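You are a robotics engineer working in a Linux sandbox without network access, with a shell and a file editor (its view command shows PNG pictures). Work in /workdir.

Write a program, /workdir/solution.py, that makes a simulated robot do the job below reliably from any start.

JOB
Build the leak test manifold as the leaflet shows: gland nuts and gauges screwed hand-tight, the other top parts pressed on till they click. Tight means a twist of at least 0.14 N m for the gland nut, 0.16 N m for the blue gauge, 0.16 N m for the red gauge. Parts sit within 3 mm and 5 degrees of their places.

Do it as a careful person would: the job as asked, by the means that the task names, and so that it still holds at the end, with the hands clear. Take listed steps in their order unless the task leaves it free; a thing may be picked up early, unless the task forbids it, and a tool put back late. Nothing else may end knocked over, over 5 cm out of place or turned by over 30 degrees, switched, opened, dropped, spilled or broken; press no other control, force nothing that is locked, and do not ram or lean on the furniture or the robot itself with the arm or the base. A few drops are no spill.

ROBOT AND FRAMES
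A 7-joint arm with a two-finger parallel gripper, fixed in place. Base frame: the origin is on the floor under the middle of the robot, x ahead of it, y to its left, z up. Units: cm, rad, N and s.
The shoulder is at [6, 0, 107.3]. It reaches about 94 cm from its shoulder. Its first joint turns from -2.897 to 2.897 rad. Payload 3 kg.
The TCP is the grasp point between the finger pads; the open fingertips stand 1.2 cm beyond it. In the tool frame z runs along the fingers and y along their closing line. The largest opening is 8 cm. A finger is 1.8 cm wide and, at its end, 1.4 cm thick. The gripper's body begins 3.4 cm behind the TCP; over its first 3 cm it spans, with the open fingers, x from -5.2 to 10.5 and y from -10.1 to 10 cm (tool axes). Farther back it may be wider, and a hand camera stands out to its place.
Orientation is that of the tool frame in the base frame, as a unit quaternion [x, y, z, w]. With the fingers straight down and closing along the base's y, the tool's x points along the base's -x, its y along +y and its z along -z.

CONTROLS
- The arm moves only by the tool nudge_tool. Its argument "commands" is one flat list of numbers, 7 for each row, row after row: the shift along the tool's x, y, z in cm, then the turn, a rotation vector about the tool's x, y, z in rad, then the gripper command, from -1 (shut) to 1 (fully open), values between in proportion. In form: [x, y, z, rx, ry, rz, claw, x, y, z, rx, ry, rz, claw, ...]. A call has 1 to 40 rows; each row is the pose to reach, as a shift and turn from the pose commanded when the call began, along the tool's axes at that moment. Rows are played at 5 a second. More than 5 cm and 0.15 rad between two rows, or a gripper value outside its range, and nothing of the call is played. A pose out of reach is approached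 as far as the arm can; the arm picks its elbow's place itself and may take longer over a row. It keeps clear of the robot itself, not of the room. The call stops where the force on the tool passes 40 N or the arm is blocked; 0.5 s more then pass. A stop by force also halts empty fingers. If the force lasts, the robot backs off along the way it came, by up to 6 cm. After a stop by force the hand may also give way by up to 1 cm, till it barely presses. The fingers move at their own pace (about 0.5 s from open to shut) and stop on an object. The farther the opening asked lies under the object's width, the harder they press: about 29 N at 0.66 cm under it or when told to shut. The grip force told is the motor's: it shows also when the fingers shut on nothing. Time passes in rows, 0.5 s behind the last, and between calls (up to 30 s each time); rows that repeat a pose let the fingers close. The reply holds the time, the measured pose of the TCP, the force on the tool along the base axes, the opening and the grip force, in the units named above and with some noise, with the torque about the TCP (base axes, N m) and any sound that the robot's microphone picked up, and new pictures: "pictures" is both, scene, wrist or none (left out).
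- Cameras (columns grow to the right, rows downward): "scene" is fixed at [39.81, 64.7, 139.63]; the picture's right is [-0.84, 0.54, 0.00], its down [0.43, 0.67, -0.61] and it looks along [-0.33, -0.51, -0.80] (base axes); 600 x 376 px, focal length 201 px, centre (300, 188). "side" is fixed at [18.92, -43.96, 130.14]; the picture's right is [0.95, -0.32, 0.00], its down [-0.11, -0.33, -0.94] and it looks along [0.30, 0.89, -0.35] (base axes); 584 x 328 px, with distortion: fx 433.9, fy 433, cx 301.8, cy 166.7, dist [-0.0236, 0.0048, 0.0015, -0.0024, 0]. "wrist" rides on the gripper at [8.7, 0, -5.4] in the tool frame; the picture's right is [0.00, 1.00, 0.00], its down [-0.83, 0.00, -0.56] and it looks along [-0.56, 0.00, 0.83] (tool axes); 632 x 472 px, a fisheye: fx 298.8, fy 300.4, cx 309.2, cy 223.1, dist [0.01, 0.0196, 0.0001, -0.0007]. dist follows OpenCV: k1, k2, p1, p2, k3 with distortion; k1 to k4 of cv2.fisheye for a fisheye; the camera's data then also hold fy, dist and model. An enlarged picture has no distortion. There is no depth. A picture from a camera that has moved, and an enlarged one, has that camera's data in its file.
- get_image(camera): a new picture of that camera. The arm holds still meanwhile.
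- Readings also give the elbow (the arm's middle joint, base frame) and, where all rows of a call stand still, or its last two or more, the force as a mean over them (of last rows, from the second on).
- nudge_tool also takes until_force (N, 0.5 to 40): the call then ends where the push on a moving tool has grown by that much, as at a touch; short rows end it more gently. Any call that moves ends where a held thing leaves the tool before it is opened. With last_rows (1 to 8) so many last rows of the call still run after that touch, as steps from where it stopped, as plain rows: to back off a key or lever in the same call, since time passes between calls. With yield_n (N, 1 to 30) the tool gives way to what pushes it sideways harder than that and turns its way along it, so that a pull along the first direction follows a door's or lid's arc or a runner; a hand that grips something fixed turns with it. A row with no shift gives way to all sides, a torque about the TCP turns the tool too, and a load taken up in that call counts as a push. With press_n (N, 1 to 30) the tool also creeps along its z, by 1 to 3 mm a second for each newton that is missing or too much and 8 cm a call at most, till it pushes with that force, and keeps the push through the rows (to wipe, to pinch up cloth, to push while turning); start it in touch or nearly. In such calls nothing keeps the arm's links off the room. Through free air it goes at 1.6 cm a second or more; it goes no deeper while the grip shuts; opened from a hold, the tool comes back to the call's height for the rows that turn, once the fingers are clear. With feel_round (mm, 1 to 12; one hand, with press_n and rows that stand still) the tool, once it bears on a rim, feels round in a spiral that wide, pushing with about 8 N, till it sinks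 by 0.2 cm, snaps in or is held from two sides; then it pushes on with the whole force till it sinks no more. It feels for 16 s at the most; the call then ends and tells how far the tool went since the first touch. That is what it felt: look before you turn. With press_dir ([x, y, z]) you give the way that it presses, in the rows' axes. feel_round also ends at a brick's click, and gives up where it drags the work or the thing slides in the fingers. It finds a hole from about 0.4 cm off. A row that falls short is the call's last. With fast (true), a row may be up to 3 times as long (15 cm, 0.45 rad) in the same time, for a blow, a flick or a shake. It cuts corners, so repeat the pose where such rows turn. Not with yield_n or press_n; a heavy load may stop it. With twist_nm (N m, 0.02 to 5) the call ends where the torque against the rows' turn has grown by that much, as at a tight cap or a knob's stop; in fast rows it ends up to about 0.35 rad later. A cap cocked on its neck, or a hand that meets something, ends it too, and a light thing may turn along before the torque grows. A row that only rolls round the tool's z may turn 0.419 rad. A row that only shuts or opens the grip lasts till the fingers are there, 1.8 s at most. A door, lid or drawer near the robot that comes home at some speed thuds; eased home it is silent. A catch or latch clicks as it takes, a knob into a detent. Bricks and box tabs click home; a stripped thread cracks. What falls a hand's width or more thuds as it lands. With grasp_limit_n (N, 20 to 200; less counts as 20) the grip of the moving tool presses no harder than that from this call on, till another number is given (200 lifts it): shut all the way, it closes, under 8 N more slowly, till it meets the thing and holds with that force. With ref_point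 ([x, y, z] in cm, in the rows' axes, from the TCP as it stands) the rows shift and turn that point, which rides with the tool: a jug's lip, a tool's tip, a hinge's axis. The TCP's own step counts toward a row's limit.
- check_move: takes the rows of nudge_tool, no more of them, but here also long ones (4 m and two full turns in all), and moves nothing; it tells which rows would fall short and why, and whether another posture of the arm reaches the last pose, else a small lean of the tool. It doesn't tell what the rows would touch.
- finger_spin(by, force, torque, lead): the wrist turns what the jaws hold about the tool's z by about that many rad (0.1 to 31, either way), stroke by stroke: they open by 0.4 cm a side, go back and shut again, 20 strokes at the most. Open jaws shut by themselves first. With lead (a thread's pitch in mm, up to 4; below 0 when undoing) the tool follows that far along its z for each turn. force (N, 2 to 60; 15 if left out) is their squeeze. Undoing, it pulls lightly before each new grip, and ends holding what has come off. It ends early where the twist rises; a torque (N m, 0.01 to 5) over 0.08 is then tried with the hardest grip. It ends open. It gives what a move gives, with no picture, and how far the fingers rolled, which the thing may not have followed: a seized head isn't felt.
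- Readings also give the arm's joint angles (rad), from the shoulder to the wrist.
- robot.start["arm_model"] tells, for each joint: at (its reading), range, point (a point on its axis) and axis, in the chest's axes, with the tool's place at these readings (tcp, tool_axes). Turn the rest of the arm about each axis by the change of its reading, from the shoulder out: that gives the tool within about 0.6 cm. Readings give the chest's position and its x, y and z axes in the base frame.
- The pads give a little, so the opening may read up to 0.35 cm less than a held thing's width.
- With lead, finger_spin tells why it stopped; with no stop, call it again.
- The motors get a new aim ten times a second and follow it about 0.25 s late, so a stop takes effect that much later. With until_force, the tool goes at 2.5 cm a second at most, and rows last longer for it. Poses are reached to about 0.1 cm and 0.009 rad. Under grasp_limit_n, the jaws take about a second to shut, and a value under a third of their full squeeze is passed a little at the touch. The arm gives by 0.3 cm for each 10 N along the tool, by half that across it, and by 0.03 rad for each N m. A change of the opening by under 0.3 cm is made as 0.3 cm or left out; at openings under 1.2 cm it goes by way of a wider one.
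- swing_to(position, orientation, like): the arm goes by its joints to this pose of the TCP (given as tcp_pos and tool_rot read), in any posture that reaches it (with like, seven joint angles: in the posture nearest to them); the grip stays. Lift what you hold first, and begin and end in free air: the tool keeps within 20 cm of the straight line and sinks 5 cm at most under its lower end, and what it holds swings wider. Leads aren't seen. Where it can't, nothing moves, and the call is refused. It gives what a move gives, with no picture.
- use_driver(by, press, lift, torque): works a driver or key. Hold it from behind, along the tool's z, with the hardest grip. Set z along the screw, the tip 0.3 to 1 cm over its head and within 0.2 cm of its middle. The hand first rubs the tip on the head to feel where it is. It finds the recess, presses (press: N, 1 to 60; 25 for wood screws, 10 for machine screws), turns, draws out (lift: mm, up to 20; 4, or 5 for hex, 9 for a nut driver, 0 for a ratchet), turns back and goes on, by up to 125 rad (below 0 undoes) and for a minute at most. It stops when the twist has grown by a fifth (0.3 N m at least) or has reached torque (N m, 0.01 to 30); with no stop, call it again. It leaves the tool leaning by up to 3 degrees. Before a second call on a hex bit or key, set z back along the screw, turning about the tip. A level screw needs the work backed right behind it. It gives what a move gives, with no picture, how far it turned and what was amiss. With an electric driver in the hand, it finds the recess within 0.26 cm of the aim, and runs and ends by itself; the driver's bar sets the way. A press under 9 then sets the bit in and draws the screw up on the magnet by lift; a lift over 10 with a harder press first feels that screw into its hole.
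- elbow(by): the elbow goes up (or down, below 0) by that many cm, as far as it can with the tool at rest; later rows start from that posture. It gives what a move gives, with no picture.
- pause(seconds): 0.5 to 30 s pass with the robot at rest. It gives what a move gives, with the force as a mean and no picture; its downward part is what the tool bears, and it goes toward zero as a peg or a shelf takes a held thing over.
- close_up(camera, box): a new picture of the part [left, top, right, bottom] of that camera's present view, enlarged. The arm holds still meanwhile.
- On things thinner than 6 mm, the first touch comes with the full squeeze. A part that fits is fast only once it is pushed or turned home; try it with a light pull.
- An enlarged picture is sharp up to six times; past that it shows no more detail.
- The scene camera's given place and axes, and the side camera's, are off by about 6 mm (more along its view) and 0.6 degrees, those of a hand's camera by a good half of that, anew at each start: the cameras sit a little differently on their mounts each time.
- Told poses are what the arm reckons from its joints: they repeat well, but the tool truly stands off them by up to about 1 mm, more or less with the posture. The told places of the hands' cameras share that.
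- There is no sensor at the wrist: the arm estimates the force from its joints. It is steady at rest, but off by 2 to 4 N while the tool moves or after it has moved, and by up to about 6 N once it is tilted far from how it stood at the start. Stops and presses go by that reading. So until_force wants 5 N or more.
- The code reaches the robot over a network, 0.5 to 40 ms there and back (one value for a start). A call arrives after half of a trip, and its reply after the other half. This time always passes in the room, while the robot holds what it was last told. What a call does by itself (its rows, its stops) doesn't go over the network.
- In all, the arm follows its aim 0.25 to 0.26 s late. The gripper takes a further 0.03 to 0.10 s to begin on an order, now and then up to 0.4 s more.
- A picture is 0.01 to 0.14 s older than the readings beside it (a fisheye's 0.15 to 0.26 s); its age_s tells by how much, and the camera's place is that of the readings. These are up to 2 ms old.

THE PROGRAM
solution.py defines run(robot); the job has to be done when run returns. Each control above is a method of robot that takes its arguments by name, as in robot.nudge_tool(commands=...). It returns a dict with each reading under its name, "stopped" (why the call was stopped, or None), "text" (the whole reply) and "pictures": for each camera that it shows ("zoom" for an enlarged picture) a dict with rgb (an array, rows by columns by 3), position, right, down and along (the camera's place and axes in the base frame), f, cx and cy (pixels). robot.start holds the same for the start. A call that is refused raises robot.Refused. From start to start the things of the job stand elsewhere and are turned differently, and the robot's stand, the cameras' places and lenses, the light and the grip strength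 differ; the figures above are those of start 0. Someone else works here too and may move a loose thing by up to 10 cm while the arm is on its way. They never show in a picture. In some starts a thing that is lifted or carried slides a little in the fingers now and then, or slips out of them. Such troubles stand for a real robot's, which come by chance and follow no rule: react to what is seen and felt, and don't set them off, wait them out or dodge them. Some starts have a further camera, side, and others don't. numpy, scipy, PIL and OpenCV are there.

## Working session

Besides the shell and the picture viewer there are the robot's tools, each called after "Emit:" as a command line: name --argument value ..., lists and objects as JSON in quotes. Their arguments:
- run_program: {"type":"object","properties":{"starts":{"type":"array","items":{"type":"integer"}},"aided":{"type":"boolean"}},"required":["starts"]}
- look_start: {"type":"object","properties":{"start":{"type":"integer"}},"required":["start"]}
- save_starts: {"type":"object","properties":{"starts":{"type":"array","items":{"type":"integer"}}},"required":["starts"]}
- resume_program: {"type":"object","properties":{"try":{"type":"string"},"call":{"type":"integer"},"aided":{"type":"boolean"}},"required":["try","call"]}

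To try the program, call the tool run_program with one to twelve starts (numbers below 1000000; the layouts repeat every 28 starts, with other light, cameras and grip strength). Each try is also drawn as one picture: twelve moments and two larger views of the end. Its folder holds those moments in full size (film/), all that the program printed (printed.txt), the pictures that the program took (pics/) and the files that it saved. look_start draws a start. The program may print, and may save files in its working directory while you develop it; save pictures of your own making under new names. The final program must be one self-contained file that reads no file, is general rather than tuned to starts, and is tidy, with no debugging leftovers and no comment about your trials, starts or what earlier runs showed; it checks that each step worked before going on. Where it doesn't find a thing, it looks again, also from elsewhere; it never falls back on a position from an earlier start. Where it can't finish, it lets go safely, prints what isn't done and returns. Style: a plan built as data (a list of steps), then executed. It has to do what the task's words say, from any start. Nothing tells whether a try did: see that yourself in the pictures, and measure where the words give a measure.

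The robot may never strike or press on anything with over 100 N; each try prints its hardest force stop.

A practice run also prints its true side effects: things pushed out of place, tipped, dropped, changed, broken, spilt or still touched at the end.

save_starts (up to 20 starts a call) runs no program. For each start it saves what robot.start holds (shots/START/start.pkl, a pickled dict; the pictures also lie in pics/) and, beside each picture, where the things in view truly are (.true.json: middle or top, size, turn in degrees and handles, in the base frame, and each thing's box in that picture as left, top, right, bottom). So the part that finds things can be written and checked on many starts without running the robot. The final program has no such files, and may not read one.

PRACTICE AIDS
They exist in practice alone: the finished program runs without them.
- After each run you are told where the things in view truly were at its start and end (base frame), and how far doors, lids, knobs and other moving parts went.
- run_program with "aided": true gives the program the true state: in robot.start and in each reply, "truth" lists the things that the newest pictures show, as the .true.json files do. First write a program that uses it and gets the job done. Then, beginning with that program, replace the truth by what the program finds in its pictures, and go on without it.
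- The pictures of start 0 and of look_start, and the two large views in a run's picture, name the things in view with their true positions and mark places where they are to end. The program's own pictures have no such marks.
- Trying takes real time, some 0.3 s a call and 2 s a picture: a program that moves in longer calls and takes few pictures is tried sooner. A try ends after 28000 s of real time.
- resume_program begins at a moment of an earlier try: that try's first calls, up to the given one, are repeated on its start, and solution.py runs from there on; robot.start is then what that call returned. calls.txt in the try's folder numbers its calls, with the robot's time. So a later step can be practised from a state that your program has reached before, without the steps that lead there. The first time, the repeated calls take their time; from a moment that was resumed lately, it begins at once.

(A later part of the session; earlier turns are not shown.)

```bash
cd /workdir && cat dev/p2_find.py dev/p3_room.py dev/p4_fit.py
```

```text
def sample(image, pixels):
    """An image's values at an array of pixel positions."""
    flat = np.clip(pixels.reshape(-1, 2), -9, 9999).astype(np.float32)
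    padded = np.resize(flat, (len(flat) // 1024 + 1, 1024, 2))
    values = cv2.remap(image, padded, None, cv2.INTER_LINEAR, borderMode=cv2.BORDER_REPLICATE)
    return values.reshape(-1, *image.shape[2:])[:len(flat)].reshape(pixels.shape[:-1] + image.shape[2:])


def band(value, low, high, soft):
    """1 between low and high, fading to 0 over soft."""
    return np.clip(np.minimum(value - low, high - value) / soft + 1.0, 0.0, 1.0)


def colour_classes(rgb):
    """How much each pixel looks like each material."""
    hue, sat, val = np.moveaxis(cv2.cvtColor(rgb.astype(np.float32) / 255, cv2.COLOR_RGB2HSV), -1, 0)
    hue = np.where(hue > 300, hue - 360, hue)
    return dict(mat=band(hue, 2, 28, 8) * band(sat, 0.22, 0.6, 0.1) * band(val, 0.1, 0.55, 0.1),
                wood=band(hue, 22, 42, 6) * band(sat, 0.28, 0.62, 0.1) * band(val, 0.6, 1, 0.12),
                blue=band(hue, 195, 235, 15) * band(sat, 0.6, 1, 0.2) * band(val, 0.1, 1, 0.05),
                plain=band(sat, 0, 0.2, 0.12))


def ground_grid(centre, half, step, height):
    ticks = np.arange(-half, half + step / 2, step)
    x, y = np.meshgrid(centre[0] + ticks, centre[1] + ticks, indexing="ij")
    return np.stack([x, y, np.full_like(x, height)], -1)


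def box_kernel(half, yaw, step, size):
    grid = ground_grid((0, 0), size, step, 0) @ turn([0, 0, yaw])
    return (band(grid[..., 0], -half[0], half[0], step) * band(grid[..., 1], -half[1], half[1], step)).astype(np.float32)


def spot_manifold(views, centre, half, step):
    """The place that looks most like a grey block with a blue foot on the brown mat: score, place, yaw."""
    grid = ground_grid(centre, half, step, BENCH + 2.0)
    maps = []
    for view in views:
        seen = view.sees(grid)
        classes = colour_classes(sample(view.rgb, view.project(grid)))
        maps.append({name: (value * seen).astype(np.float32) for name, value in classes.items()})
    best = (-np.inf, None, None)
    for yaw in np.arange(0, np.pi, step / 12):
        inner, foot, outer = (box_kernel(h, yaw, step, 24) for h in ((11.5, 3.5), (15.5, 7.0), (21.0, 11.0)))
        inner, foot, outer = (k / k.sum() for k in (inner, foot - inner, outer - foot))
        score = 0.0
        for m in maps:
            plate, blue, mat = (cv2.filter2D(image, -1, kernel, borderType=cv2.BORDER_CONSTANT) for image, kernel in (
                (m["plain"] + m["blue"] / 2 - m["mat"] - m["wood"], inner), (m["blue"], foot), (m["mat"], outer)))
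            score = score + np.maximum(plate, 0) * np.sqrt(np.clip(blue, 0, 0.25)) * np.maximum(mat, 0)
        at = np.unravel_index(score.argmax(), score.shape)
        best = max(best, (score[at], grid[at], yaw), key=lambda found: found[0])
    return best


class Solid:
    """A box with three half sizes, or a cylinder round its third axis with two."""

    def __init__(self, centre, axes, half):
        self.centre, self.axes, self.half = np.asarray(centre, float), axes, np.asarray(half, float)
        self.extent = np.abs(axes) @ self.half[[0, -2, -1]]

    def skin(self, margin=0.0):
        """Points on the solid's edges, grown by a margin."""
        half = self.half + margin
        if len(half) == 2:
            points = np.vstack([circle(UP * side * half[1], half[0], 16)[:, 0] for side in (-1, 1)])
        else:
            points = lattice(*np.c_[-half, half], 6.0)
        return self.centre + points @ self.axes.T

    def inside(self, points):
        """How far points are within a level box's outline, seen from above."""
        return (self.half[:2] - np.abs((points - self.centre) @ self.axes)[..., :2]).min(-1)

    def gap(self, points):
        q = np.abs((points - self.centre) @ self.axes)
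        if len(self.half) == 2:
            q = np.stack([np.hypot(q[..., 0], q[..., 1]), q[..., 2]], -1)
        q = q - self.half
        return np.linalg.norm(np.maximum(q, 0), axis=-1) + np.minimum(q.max(-1), 0)


def gap_to(solids, points, cap=3.0):
    """Each point's distance to the nearest solid, counted up to cap."""
    flat = points.reshape(-1, 3)
    gaps = np.full(len(flat), cap)
    x, y, z = np.ascontiguousarray(flat.T)
    firsts, lasts = (np.array([solid.centre + way * (solid.extent + cap) for solid in solids]) for way in (-1, 1))
    for k in np.flatnonzero(np.all((firsts < [x.max(), y.max(), z.max()]) & (lasts > [x.min(), y.min(), z.min()]), 1)):
        first, last = firsts[k], lasts[k]
        near = np.flatnonzero((z < last[2]) & (x > first[0]) & (x < last[0]) & (y > first[1]) & (y < last[1]))
        if len(near):
            gaps[near] = np.minimum(gaps[near], solids[k].gap(flat[near]))
    return gaps.reshape(points.shape[:-1])


def lattice(xs, ys, zs, step):
    """Points on the faces of a box."""
    ticks = [np.linspace(a, b, int(np.ceil(abs(b - a) / step)) + 1) for a, b in (xs, ys, zs)]
    points = np.stack(np.meshgrid(*ticks), -1).reshape(-1, 3)
    return points[np.any(np.isclose(points, points.min(0)) | np.isclose(points, points.max(0)), axis=1)]


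HAND_BODY = np.vstack([lattice((-2.2, 2.2), (-10.2, 10.2), (-3.4, -3.4), 0.9),
                       lattice((-2.8, 2.8), (-10.2, 10.2), (-10.5, -6.0), 2.8),
                       lattice((-5.2, -2.9), (-3.0, 3.0), (-4.7, -4.7), 1.2),
                       lattice((-5.2, -5.2), (-3.0, 3.0), (-8.5, -6.0), 1.5),
                       lattice((-1.3, 1.3), (-1.4, 1.4), (-1.2, 1.2), 1.4) @ turn([0, 0.59, 0]) + [9.6, 0, -6.7],
                       lattice((4.0, 7.0), (-1.4, 1.4), (-6.5, -6.5), 1.5)])
FINGER = np.vstack([lattice((-0.9, 0.9), (0.0, 1.4), (0.0, TIP), 0.6),
                    lattice((-0.9, 0.9), (0.0, 1.6), (-0.7, -0.7), 0.9),
                    lattice((-1.0, 1.0), (0.3, 2.1), (-1.5, -1.5), 1.0),
                    lattice((-1.1, 1.1), (0.8, 2.6), (-2.4, -2.4), 1.1)])
HAND_CORNERS = np.array([(-5.2, 3.0, -4.7), (2.2, 10.2, -3.4), (-2.2, 10.2, -3.4), (9.85, 1.4, -5.0), (11.35, 1.4, -7.0)])


def fingers(opening):
    """Points on the fingers, for one opening or for several."""
    one = FINGER + np.multiply.outer(opening, [[0.0, 0.5, 0.0]])
    return np.concatenate([one, one * [1, -1, 1]], -2)


def placed(points, positions, axes):
    """Points of the tool frame at each of some poses."""
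    return positions[:, None] + points @ np.swapaxes(axes, 1, 2)


def circle(centre, radius, count=32):
    """A level circle as pairs of close points, which give its place and direction."""
    angles = np.linspace(0, 2 * np.pi, count, endpoint=False)[:, None] + [0.0, 0.01]
    return np.asarray(centre, float) + radius * np.stack([np.cos(angles), np.sin(angles), 0 * angles], -1)


def outline(corners, count=24):
    """A polygon's sides as pairs of close points."""
    corners = np.asarray(corners, float)
    along = (np.linspace(0.08, 0.92, count)[:, None] + [0.0, 0.001])[..., None]
    return np.concatenate([a + along * (b - a) for a, b in zip(corners, np.roll(corners, 1, 0))])


def rectangle(u, v, height=0.0):
    return np.array([[-u, -v, height], [u, -v, height], [u, v, height], [-u, v, height]])


def edge_strength(view, blur):
    slopes = [cv2.Sobel(np.log(view.shade), -1, dx, 1 - dx, scale=0.125) for dx in (0, 1)]
    return cv2.GaussianBlur(np.minimum(np.linalg.norm(np.dstack(slopes), axis=-1) / 0.15, 1.0), (0, 0), blur)


def find_edges(view, curve, reach):
    """For each point of a curve the nearest strong edge across it: pixel, normal and weight."""
    pixels = view.project(curve)
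    normals = unit(pixels[:, 1] - pixels[:, 0])[:, ::-1] * [1, -1]
    steps = np.arange(-reach - 1, reach + 1.01, 0.5)
    profile = sample(view.shade, pixels[:, :1] + steps[:, None] * normals[:, None])
    slope = np.linalg.norm((profile[:, 2:] - profile[:, :-2]) / profile.mean(1, keepdims=True), axis=-1)
    peaks = slope[:, 1:-1] * (slope[:, 1:-1] >= np.maximum(slope[:, 2:], slope[:, :-2]))
    best = (np.sqrt(peaks) * np.exp(-0.5 * (steps[2:-2] / reach) ** 2)).argmax(1)
    rows = np.arange(len(best))
    before, top, after = (slope[rows, best + k] for k in range(3))
    shift = steps[2:-2][best] + 0.25 * np.clip((after - before) / (2 * top - before - after + 1e-9), -1, 1)
    weight = np.clip(peaks[rows, best] / 0.1 - 0.2, 0, 1) * view.sees(curve[:, 0], reach)
    return pixels[:, 0] + shift[:, None] * normals, normals, weight


def edge_misses(view, curve, edges):
    pixels, normals, weight = edges
    return dot(view.project(curve[:, 0]) - pixels, normals) * weight


def edge_support(view, curve, within=1.0):
    """The share of a curve that lies on edges of the picture."""
    edges = find_edges(view, curve, 3 * within)
    return np.mean(edges[2] * (np.abs(edge_misses(view, curve, (*edges[:2], 1.0))) < within))


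def solve(misses, guess, scale):
    return least_squares(misses, guess, loss="cauchy", f_scale=scale, x_scale="jac", max_nfev=12).x


def search_frame(views, tests, frame, spans, step):
    """The frame nearby in which the tests' points fall on the highest values of their images."""
    length = max(np.abs(points).max() for _, points in tests)
    shifts = lattice((-spans[0], spans[0]), (-spans[1], spans[1]), (0, 0), step) @ frame.axes.T
    best = (-np.inf, frame)
    for change in np.linspace(-spans[2], spans[2], 2 * int(np.ceil(spans[2] * length / step / 2)) + 1):
        turned = frame.moved([0, 0, change])
        score = 0.0
        for images, points in tests:
            spread = shifts[:, None] + turned.at(points)
            for view, image in zip(views, images):
                score = score + (sample(image, view.project(spread)) * view.sees(spread)).mean(1) / len(views)
        best = max(best, (score.max(), Frame(frame.place + shifts[score.argmax()], turned.yaw)), key=lambda b: b[0])
    return best


def fit_frame(views, curve, frame, reaches):
    for reach in reaches:
        edges = [find_edges(view, frame.at(curve), reach) for view in views]
        frame = frame.moved(solve(lambda change: np.concatenate([
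            edge_misses(view, frame.moved(change).at(curve), found) for view, found in zip(views, edges)]),
            np.zeros(3), max(0.5, reach / 5)))
    return frame


VALVES = [(-9.0, -2.8, 0.75), (0.0, -2.8, 0.75), (9.0, -2.8, 0.75)]
VENT_PORT, STRAINER_PORT = (4.5, -2.8, 0.0), (0.0, 2.8, 0.5)
GAUGE_PORTS = [(-5.8, 2.8, 0.0), (5.8, 2.8, 0.0)]
NIPPLES = [(-11.3, 2.8, 1.5), (11.3, 2.8, 1.5)]
MANIFOLD_EDGES = np.concatenate(
    [circle(at, radius) for at in VALVES for radius in (0.78, 1.03)] + [circle(at, 0.65) for at in GAUGE_PORTS]
    + [circle(STRAINER_PORT, 0.99), circle(STRAINER_PORT, 1.2), circle(VENT_PORT, 0.5)]
    + [circle(NIPPLES[0], 0.53), circle(NIPPLES[1], 0.67), outline(rectangle(13.07, 5.2))])


def match_manifold(view, frame, span):
    """The manifold's frame as this picture shows it, and how well it fits."""
    pixel = view.pixel(frame.place)
    tests = [([edge_strength(view, 0.12 / pixel)], MANIFOLD_EDGES[::4, 0])]
    frame = max((search_frame([view], tests, Frame([*frame.place[:2], PLATE + rise], frame.yaw),
                              (span, span, span / 20), 0.25) for rise in span * np.array([-0.3, 0, 0.3])),
                key=lambda found: found[0])[1]
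    frame = fit_frame([view], MANIFOLD_EDGES, frame, np.maximum(np.array([0.2, 0.12, 0.1]) / pixel, 1.5))
    return edge_support(view, frame.at(MANIFOLD_EDGES), max(0.06 / pixel, 0.7)), frame


def calibrate(views, frame):
    """The hand camera's mount and the manifold's frame that agree with all these pictures."""
    def misses(x):
        for view in views:
            view.set_mount(x[:6])
        curve = frame.moved(x[6:]).at(MANIFOLD_EDGES)
        return np.concatenate([edge_misses(view, curve, found) for view, found in zip(views, edges)]
                              + [x[:3], 50 * x[3:6]])

    x = np.zeros(9)
    for span in (2.0, 1.0, 0.5, 0, 0, 0):
        frames = [match_manifold(view, frame.moved(x[6:]), span)[1] if span else frame.moved(x[6:]) for view in views]
        edges = [find_edges(view, own.at(MANIFOLD_EDGES), 3 if span else 2) for view, own in zip(views, frames)]
        x = solve(misses, x, max(0.5, 3 * span))
        misses(x)
    return x[:6], frame.moved(x[6:])


RACK = (3.5, 10.5, 1.6)
MAT_HALF = (30.0, 16.0, MAT - BENCH)
LEAFLET = (21.0, 29.7)
LEAFLET_LEAN = turn([np.pi / 2 - 0.49, 0.0, 0.0])


def stands_out(view, colour):
    """How much each pixel looks white or like the mat, less how much it looks like the others or the bench."""
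    classes = colour_classes(view.rgb)
    classes["white"] = classes["plain"] * band(view.rgb.max(-1), 120, 255, 50)
    return (2 * classes[colour] - classes["white"] - classes["wood"] - classes["mat"]).astype(np.float32)


def find_flat(views, colour, border, frame, spans):
    """Where a flat thing of this colour is; border(margin) is its outline, grown by the margin."""
    images = [stands_out(view, colour) for view in views]
    for step, spans in ((1.2, spans), (0.4, (1.6, 1.6, 0.1)), (0.15, (0.9, 0.9, 0.02))):
        tests = [(images, border(-0.2 - step / 2)[::2, 0]), ([-image for image in images], border(0.3 + step)[::2, 0])]
        frame = search_frame(views, tests, frame, spans, step)[1]
    return fit_frame(views, border(0.0), frame, (2, 2))


def find_slab(views, colour, half, frame):
    """The solid of a flat box that lies near this frame."""
    def top(margin):
        return outline(rectangle(half[0] + margin, half[1] + margin, half[2]))

    frame = find_flat(views, colour, top, frame, (8, 10, 0.3))
    return Solid(frame.place, frame.axes, half)


def find_leaflet(views, manifold):
    def foot(margin):
        sides = outline(rectangle(LEAFLET[0] + margin, 3.0 + margin) + [0, 3.0, 0])
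        return sides[sides[:, 0, 1] < 5.9 + margin] @ LEAFLET_LEAN.T

    frame = find_flat(views, "white", foot, Frame([*manifold.at([0, 20, 0])[:2], BENCH], manifold.yaw), (16, 11, 0.4))
    sheet = frame.axes @ LEAFLET_LEAN
    return Solid(frame.place + sheet @ [0, LEAFLET[1] / 2, -2.0], sheet, (LEAFLET[0] + 1, LEAFLET[1] / 2, 2.0))
```

```bash
cd /workdir && cat dev/p5_parts.py dev/p6_see.py
```

```text
class Kind:
    """A part's shape: its outline from the middle of its foot to the middle of its top.

    Each entry is (radius, height, material of the piece that ends there); hexagonal pieces have "hex" added.
    The keys are the materials that give it away.
    The waists are the stretches that the fingers may take: (from height, to height, radius).
    """

    def __init__(self, name, keys, entries, waists, tilts=(0, 90, 180)):
        self.name, self.keys, self.waists, self.tilts = name, keys.split(), waists, np.radians(tilts)
        self.profile = np.array([(0.0, 0.0)] + [entry[:2] for entry in entries])
        self.materials = [entry[2] for entry in entries]
        hexagonal = np.array([len(entry) > 3 for entry in entries])
        self.hexagonal = np.r_[hexagonal, False] | np.r_[False, hexagonal]
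        self.radius, self.height = self.profile.max(0)
        self.size = np.hypot(self.radius, self.height / 2)
        angles = np.linspace(0, 2 * np.pi, 36, endpoint=False)[:, None] + [0.0, 0.01]
        radii = self.profile[:, :1, None] / np.where(self.hexagonal[:, None, None], np.cos(wrap(angles, np.pi / 3)), 1)
        heights = self.profile[:, 1:, None] - self.height / 2 + 0 * radii
        self.rims = np.stack([radii * np.cos(angles), radii * np.sin(angles), heights], -1)
        self.drums, widest = [], radii.max((1, 2))
        for k in np.flatnonzero(np.diff(self.profile[:, 1]) > 0.06):
            (low, high), radius = self.profile[k:k + 2, 1], widest[k:k + 2].max()
            if self.drums and abs(radius - self.drums[-1][2]) < 0.11:
                low, _, before = self.drums.pop()
                radius = max(radius, before)
            self.drums.append((low, high, radius))

    def rest_height(self, tilt):
        """How high the middle is when the part rests with this tilt."""
        radii, heights = self.profile.T
        return np.max(radii * abs(np.sin(tilt)) - (heights - self.height / 2) * np.cos(tilt))


def gauge(colour):
    return Kind(colour + " gauge", colour, [
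        (0.6, 0, "brass"), (0.6, 0.9, "brass side"), (0.7, 0.9, "brass"), (0.7, 1.9, "brass side"), (2.3, 1.9, colour),
        (2.6, 2.2, colour), (2.6, 4.25, colour), (2.5, 4.36, colour), (2.22, 4.36, colour), (2.2, 4.2, colour),
        (0, 4.2, "white")], [(2.2, 4.25, 2.6)], (0, 46, 90, 180))


def coupler(colour, radius):
    return Kind(colour + " coupler", colour, [
        (radius - 0.55, 0, "hole"), (radius, 0, "steel side"), (radius, 1.6, "steel side"), (radius - 0.04, 1.6, "steel side"),
        (radius - 0.04, 3.65, colour), (radius - 0.3, 3.9, colour), (0.53, 3.9, colour), (0.53, 4.6, "brass side"),
        (0, 4.6, "brass")], [(0.0, 3.65, radius)], (0, 90))


def handwheel(colour):
    return Kind(colour + " handwheel", colour, [
        (0.42, 0, "hole"), (0.85, 0, colour), (0.85, 0.8, colour), (1.8, 0.8, colour), (1.8, 1.85, colour),
        (1.61, 2.0, colour), (0.47, 2.0, colour), (0.47, 2.05, "steel"), (0, 2.05, "steel")],
        [(0.8, 1.85, 1.8)], (0, 45, 90, 180))


SEAT = Kind("valve seat", "white", [
    (0.3, 0, "hole"), (0.6, 0, "white"), (0.7, 0.1, "white side"), (0.7, 1.1, "white side"), (0.6, 1.2, "white"),
    (0.32, 1.2, "white"), (0, 1.2, "hole")], [(0.0, 1.2, 0.7)], (0, 90))
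SPINDLE = Kind("valve spindle", "steel", [
    (0.58, 0, "steel"), (0.7, 0.13, "steel side"), (0.7, 0.57, "steel side"), (0.7, 0.79, "black"),
    (0.7, 1.32, "steel side"), (0.39, 1.36, "steel"), (0.39, 3.27, "steel side"), (0.27, 3.4, "steel"),
    (0, 3.4, "steel")], [(1.4, 3.3, 0.39), (0.0, 1.4, 0.7)], (0, 97))
NUT = Kind("gland nut", "brass", [
    (0.9, 0, "hole"), (1.3, 0, "brass"), (1.3, 1.4, "brass side", "hex"), (0.45, 1.4, "brass"), (0, 1.4, "hole")],
    [(0.0, 1.4, 1.45)])
STRAINER = Kind("gauze strainer", "brass gauze", [
    (0.85, 0, "brass"), (0.9, 0.15, "brass side"), (0.9, 2.05, "gauze"), (0.87, 2.2, "brass side"),
    (0.68, 2.2, "brass"), (0, 2.2, "inside")], [(0.0, 2.2, 0.9)])
VENT = Kind("safety vent", "green", [
    (0.45, 0, "brass"), (0.45, 0.9, "brass side"), (0.75, 0.9, "brass side"), (0.75, 1.75, "brass side", "hex"),
    (0.73, 1.75, "brass side"), (0.73, 3.55, "green"), (0.58, 3.7, "green"), (0, 3.7, "green")], [(0.9, 3.55, 0.8)])
RING = Kind("sight ring", "black", [
    (1.25, 0, "hole"), (1.6, 0, "black"), (1.66, 0.1, "black"), (1.66, 1.3, "black"), (1.55, 1.4, "black"),
    (0.96, 1.4, "black"), (0, 1.4, "glass")], [(0.0, 1.4, 1.66)])
GAUGES = [gauge("blue"), gauge("red")]
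COUPLERS = [coupler("blue", 1.2), coupler("red", 1.35)]
HANDWHEELS = [handwheel("blue"), handwheel("yellow"), handwheel("red")]
KINDS = [SEAT, SPINDLE, NUT, STRAINER, VENT, RING, *GAUGES, *COUPLERS, *HANDWHEELS]


class Part:
    """A part with its middle and its axes, of which the third runs from foot to top."""

    def __init__(self, kind, centre, axes, quality=0.0):
        self.kind, self.centre, self.axes, self.quality = kind, np.asarray(centre, float), axes, quality

    @property
    def tilt(self):
        return angle_between(self.axes[:, 2], UP)

    def at(self, points):
        return self.centre + points @ self.axes.T

    def moved(self, shift, rotation=(0, 0, 0)):
        return Part(self.kind, self.centre + shift, turn(rotation) @ self.axes, self.quality)

    def carried(self, position, axes):
        """A part given in the tool frame, with the tool at this pose."""
        return Part(self.kind, position + axes @ self.centre, axes @ self.axes, self.quality)

    def in_tool(self, position, axes):
        return self.carried(-position @ axes, axes.T)

    @cached_property
    def solids(self):
        return [Solid(self.at(UP * (low + high - self.kind.height) / 2), self.axes, (radius, (high - low) / 2))
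                for low, high, radius in self.kind.drums]

    def skin(self, margin=0.0):
        return np.vstack([solid.skin(margin) for solid in self.solids])

    def paint(self, view, corner, shape):
        """A picture of which piece of the outline (from 1 on) is seen at each pixel."""
        rims = np.round((view.project(self.at(self.kind.rims[:, :, 0])) - corner) * 16).astype(np.int32)
        level = (view.origin - self.centre) @ self.axes[:, 2] + self.kind.height / 2
        below = self.kind.profile[:-1, 1] + self.kind.profile[1:, 1] < 2 * level
        canvas = np.zeros(shape, np.uint8)
        for k in [*np.flatnonzero(below), *np.flatnonzero(~below)[::-1]]:
            cv2.fillConvexPoly(canvas, cv2.convexHull(rims[k:k + 2].reshape(-1, 2)), int(k) + 1, shift=4)
        return canvas

    def edges(self, view, hidden=None):
        """The rims and outlines that the picture should show, in the part's own frame."""
        rims = self.kind.rims
        eye = (view.origin - self.centre) @ self.axes
        sideways = (rims[:, :, 0, :2] @ [-eye[1], eye[0]]) / (eye[:2] @ eye[:2] - rims[:, :, 0, :2] @ eye[:2] + 1e-6)
        curves, owners = [rims[1:-1].reshape(-1, 2, 3)], [np.repeat(np.arange(1, len(rims) - 1), 36)]
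        for k in np.flatnonzero(np.diff(self.kind.profile[:, 1]) > 0.2):
            if np.hypot(*eye[:2]) > 1.5 * self.kind.radius:
                for side in (sideways[k].argmin(), sideways[k].argmax()):
                    count = int(np.linalg.norm(rims[k + 1, side, 0] - rims[k, side, 0]) * 8) + 1
                    curves.append(outline(rims[k:k + 2, side, 0], count)[:count])
                    owners.append(np.full(count, k + 0.5))
        curve, owners = np.concatenate(curves), np.concatenate(owners)
        pixels = view.project(self.at(curve))
        across = 1.5 * unit(pixels[:, 1] - pixels[:, 0])[:, ::-1] * [1, -1]
        pieces = self.paint(view, 0, view.rgb.shape[:2])
        one, other = (sample(pieces, np.round(pixels[:, 0] + way * across)) for way in (-1, 1))
        seen = (one != other) & (np.minimum(np.abs(one - 0.5 - owners), np.abs(other - 0.5 - owners)) < 0.6)
        if hidden is not None:
            seen &= sample(hidden.astype(np.uint8), pixels[:, 0]) == 0
        return curve[seen & view.sees(self.at(curve[:, 0]), 3)]


def fit_part(view, part, hidden, loose, reaches):
    """The part moved onto the picture's edges; loose tells how freely it may shift and turn on each axis."""
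    pixel, change = view.pixel(part.centre), np.zeros(6)
    for reach in np.maximum(np.array(reaches) / pixel, 1.5):
        curve = part.moved(change[:3], change[3:]).edges(view, hidden)
        if len(curve) < 12:
            break
        edges = find_edges(view, part.moved(change[:3], change[3:]).at(curve), reach)
        scale = max(0.5, reach / 4)
        change = solve(lambda x: np.r_[edge_misses(view, part.moved(x[:3], x[3:]).at(curve), edges) / scale,
                                       np.tile(0.5 * x / loose, 8)], change, 1.0)
    return part.moved(change[:3], change[3:])


def part_support(view, part, hidden, within):
    curve = part.edges(view, hidden)
    return edge_support(view, part.at(curve), max(within / view.pixel(part.centre), 0.6)) if len(curve) > 12 else 0.0


# The looks of each material: usual redness, blueness and brightness, then the spread of each.
LOOKS = {
    "mat": [(0.30, -0.19, 4.1, 0.03, 0.03, 0.18), (0.27, -0.16, 3.7, 0.04, 0.04, 0.25)],
    "wood": [(0.19, -0.32, 5.05, 0.03, 0.055, 0.16), (0.24, -0.46, 4.65, 0.035, 0.08, 0.25),
             (0.09, -0.22, 5.4, 0.06, 0.08, 0.15)],
    "plate": [(-0.03, 0.015, 5.3, 0.018, 0.02, 0.4)],
    "paint": [(-0.8, 0.47, 4.15, 0.12, 0.06, 0.3)],
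    "white": [(0.0, -0.03, 5.35, 0.025, 0.03, 0.22)],
    "white side": [(0.06, -0.07, 4.55, 0.05, 0.035, 0.32), (0.0, -0.04, 5.25, 0.025, 0.03, 0.25)],
    "steel": [(-0.01, 0.01, 4.95, 0.03, 0.03, 0.4)],
    "steel side": [(0.01, 0.0, 4.7, 0.04, 0.035, 0.42), (0.2, -0.13, 3.8, 0.09, 0.07, 0.4)],
    "brass": [(0.11, -0.39, 4.9, 0.04, 0.07, 0.32), (0.01, -0.17, 5.55, 0.03, 0.1, 0.16)],
    "brass side": [(0.37, -0.45, 3.5, 0.08, 0.16, 0.3), (0.14, -0.45, 4.5, 0.06, 0.12, 0.45)],
    "gauze": [(0.18, -0.17, 3.7, 0.06, 0.06, 0.25), (0.025, -0.085, 4.7, 0.025, 0.025, 0.3)],
    "hole": [(0.2, -0.22, 3.1, 0.11, 0.2, 0.5), (0.02, -0.06, 4.2, 0.04, 0.04, 0.45)],
    "inside": [(0.16, -0.45, 3.8, 0.05, 0.12, 0.6)],
    "black": [(0.08, -0.07, 3.6, 0.045, 0.035, 0.45), (0.23, -0.14, 3.25, 0.06, 0.04, 0.3)],
    "glass": [(0.09, -0.06, 3.95, 0.04, 0.035, 0.28)],
    "blue": [(-0.46, 0.56, 4.5, 0.17, 0.13, 0.38)],
    "red": [(1.25, 0.0, 4.3, 0.3, 0.08, 0.4)],
    "yellow": [(0.2, -1.25, 4.75, 0.06, 0.32, 0.33)],
    "green": [(-0.72, -0.55, 4.2, 0.2, 0.12, 0.38)]}
FREE_ROWS = 280
# These may mirror or show what lies round them, so another colour counts little against them.
UNSURE = {"steel side", "brass side", "gauze", "hole", "inside", "glass"}


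def tones(rgb):
    """Redness, blueness and brightness of each pixel, with the light's cast and the exposure taken out."""
    logs = np.log(rgb.astype(np.float32) + 8)
    values = np.stack([logs[..., 0] - logs[..., 1], logs[..., 2] - logs[..., 1], logs.mean(-1)], -1)
    classes = colour_classes(rgb)
    casts = np.concatenate([values[classes[name] > 0.8] - LOOKS[name][0][:3] for name in ("mat", "wood")])
    return values - (np.median(casts, 0) if len(casts) > 0.02 * values[..., 0].size else 0.0)


def likeness(values, material):
    """The log of how likely these tones are for the material."""
    return np.max([-np.log(look[3:]).sum() - 4.5 * np.log1p((((values - look[:3]) / look[3:]) ** 2).sum(-1) / 6)
                   for look in LOOKS[material]], 0)


def cover(view, solids, margin=0.0):
    """The pixels that show any of these solids."""
    canvas = np.zeros(view.rgb.shape[:2], np.uint8)
    for solid in solids:
        points = solid.skin(margin)
        points = points[(points - view.origin) @ view.axes[:, 2] > 1.0]
        if len(points):
            cv2.fillConvexPoly(canvas, cv2.convexHull(np.round(view.project(points)).astype(np.int32)), 1)
    return canvas > 0


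def ground_under(view, level=MAT):
    """The point of a level that each pixel of an enlarged picture looks at."""
    pic = view.picture
    rows, columns = np.indices(view.rgb.shape[:2])
    rays = np.stack([(columns - pic["cx"]) / pic["f"], (rows - pic["cy"]) / pic.get("fy", pic["f"]), 0 * rows + 1], -1)
    rays = rays @ view.axes.T
    return view.origin + rays * (level - view.origin[2]) / np.minimum(rays[..., 2:], -0.05)


def crop(image, corner, size):
    return cv2.warpAffine(image, np.c_[np.eye(2), -corner], (size, size), flags=cv2.INTER_NEAREST)


class Evidence:
    """How much each pixel of a picture speaks for each material rather than for what lies behind it."""

    def __init__(self, view, level, surroundings, rest):
        """surroundings(view) tells what to leave out and where each background may be; rest settles a part on a ray."""
        pixel = view.pixel(ground_under(view.shrunk(0.0), level).mean((0, 1)))
        self.sharp, self.view = (view.shrunk(pixel * detail) for detail in (45, 10))
        self.level, self.rest = level, rest
        blind, backgrounds = surroundings(self.view)
        blind |= View(view.picture["lens"], view.mount).project(ground_under(self.view))[..., 1] > FREE_ROWS
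        self.hidden = cv2.resize(blind.astype(np.uint8), self.sharp.rgb.shape[1::-1], interpolation=cv2.INTER_NEAREST)
        values, plate = tones(self.view.rgb), dict(backgrounds).get("plate", np.False_)
        if plate.sum() > 300:
            values[..., :2] -= np.median(values[plate], 0)[:2] - LOOKS["plate"][0][:2]
        odds = {name: likeness(values, name) for name in LOOKS if name != "plate" or plate.any()}
        if plate.any():
            odds["plate"] -= 5.0 * edge_strength(self.view, 1.0)
        behind = np.max([np.where(where, odds[name], -np.inf) for name, where in backgrounds if name in odds], 0)
        rival = np.maximum(behind, np.max(list(odds.values()), 0) - 3.0)
        self.maps = {name: (np.maximum(value - rival, -0.8 if name in UNSURE else -2.5) * ~blind).astype(np.float32)
                     for name, value in odds.items()}

    def explain(self, part):
        """Takes a known part's pixels out of the evidence."""
        rest = ~cover(self.view, part.solids, 0.15)
        for image in self.maps.values():
            image *= rest

    def match(self, part, reach):
        """Where the part fits best within reach: the weight of evidence, its share of the most, and the pixel."""
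        pixel = self.view.pixel(part.centre)
        half, reach = int(1.35 * part.kind.size / pixel) + 2, int(reach / pixel) + 1
        middle = self.view.project(part.centre)
        corner = np.round(middle) - half
        pieces = part.paint(self.view, corner, (2 * half + 1,) * 2)
        materials = np.array([""] + part.kind.materials)
        score = 0.0
        for name in sorted(set(part.kind.materials)):
            window = crop(self.maps[name], corner - reach, 2 * (half + reach) + 1)
            score = score + cv2.matchTemplate(window, (materials == name).astype(np.float32)[pieces], cv2.TM_CCORR)
        best = np.unravel_index(score.argmax(), score.shape)
        return score[best] * pixel ** 2, score[best] / (3.0 * max(np.count_nonzero(pieces), 1)), middle + best[::-1] - reach

    def best(self, parts, reach, ways=LEVEL):
        """The weight of evidence for the likeliest of these poses, and the part moved to where it fits."""
        weight, quality, pixel, part = max(((*self.match(part, reach), part) for part in parts), key=lambda m: m[0])
        return weight, Part(part.kind, self.view.slide(part.centre, pixel, ways), part.axes, quality)

    def resting(self, kind, tilt, place):
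        """The same for a part that rests with this tilt near this place."""
        part = Part(kind, place + UP * kind.rest_height(tilt), turn([0.0, tilt, 0.0]))
        leaning = abs(np.sin(tilt)) > 0.1
        spun = [part.moved(0.0, UP * yaw) for yaw in np.arange(16 if leaning else 1) * np.pi / 8]
        part = self.best(spun, kind.size)[1]
        ray = part.centre - self.view.origin
        part = self.rest(part, ray / ray[2])
        return self.best([part.moved(0.0, UP * yaw) for yaw in (np.linspace(-0.2, 0.2, 7) if leaning else [0.0])], 0.5)

    def refine(self, part, loose, reaches):
        """The part fitted to the edges, and the share of its edges that the picture bears out."""
        spins = np.arange(8) * np.pi / 24 if part.kind.hexagonal.any() else [0.0]
        part = max((part.moved(0.0, spin * part.axes[:, 2]) for spin in spins),
                   key=lambda spun: part_support(self.sharp, spun, self.hidden, reaches[0] / 1.5))
        part = fit_part(self.sharp, part, self.hidden, loose, reaches)
        return part_support(self.sharp, part, self.hidden, reaches[-1] / 2), part

    def identify(self, kinds, place, askew):
        """The likeliest part of these kinds that rests near this place, askew if it may, with how well it fits."""
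        tilts, loose = (np.radians([30, 60, 125]), 0.15) if askew else ([], 0.02)
        guesses = [self.resting(kind, tilt, place) for kind in kinds for tilt in (*kind.tilts, *tilts)]
        guesses.sort(key=lambda guess: -guess[0])
        rated = []
        for weight, part in guesses[:4]:
            if weight >= min(guesses[0][0], 0.55 * guesses[0][0]):
                support, part = self.refine(part, np.array([0.3, 0.3, 0.02, loose, loose, 0.3]), (0.15, 0.09))
                part.quality = np.sqrt(max(part.quality, 0.0) * support)
                rated.append((weight * (0.15 + support) * (1.0 if part.tilt < 2.0 else 0.75), part))
        return max(rated, key=lambda guess: guess[0])[1]

    def in_sight(self, part):
        """Whether the picture holds a part's place, and nothing known hides the most of it."""
        view = self.sharp
        return (view.sees(part.centre, 0.9 * part.kind.size / view.pixel(part.centre))
                and self.hidden[cover(view, part.solids)].mean() < 0.5)

    def find_parts(self, kinds, askew=False):
        """All that looks like one of these kinds of part."""
        ground, found = ground_under(self.view, self.level), []
        pixel = self.view.pixel(ground[tuple(np.array(ground.shape[:2]) // 2)])
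        untried = np.ones(ground.shape[:2], np.uint8)
        for _ in range(40):
            keys = {key: cv2.GaussianBlur(np.maximum(self.maps[key], 0), (0, 0), 0.3 / pixel)
                    for key in {key for kind in kinds for key in kind.keys}}
            interest = np.max(list(keys.values()), 0) * untried
            spot = np.array(np.unravel_index(interest.argmax(), interest.shape)[::-1])
            if interest.max() < 0.4:
                break
            cv2.circle(untried, spot.tolist(), int(0.9 / pixel), 0, -1)
            near = int(2.0 / pixel)
            likely = [kind for kind in kinds
                      if max(crop(keys[key], spot - near, 2 * near).max() for key in kind.keys) > 0.3]
            part = self.identify(likely, self.view.slide(ground[spot[1], spot[0]] + UP, spot, LEVEL) - UP, askew)
            if part.quality > 0.15:
                found.append(part)
                self.explain(part)
        return [part for part in found if self.in_sight(part)]
```

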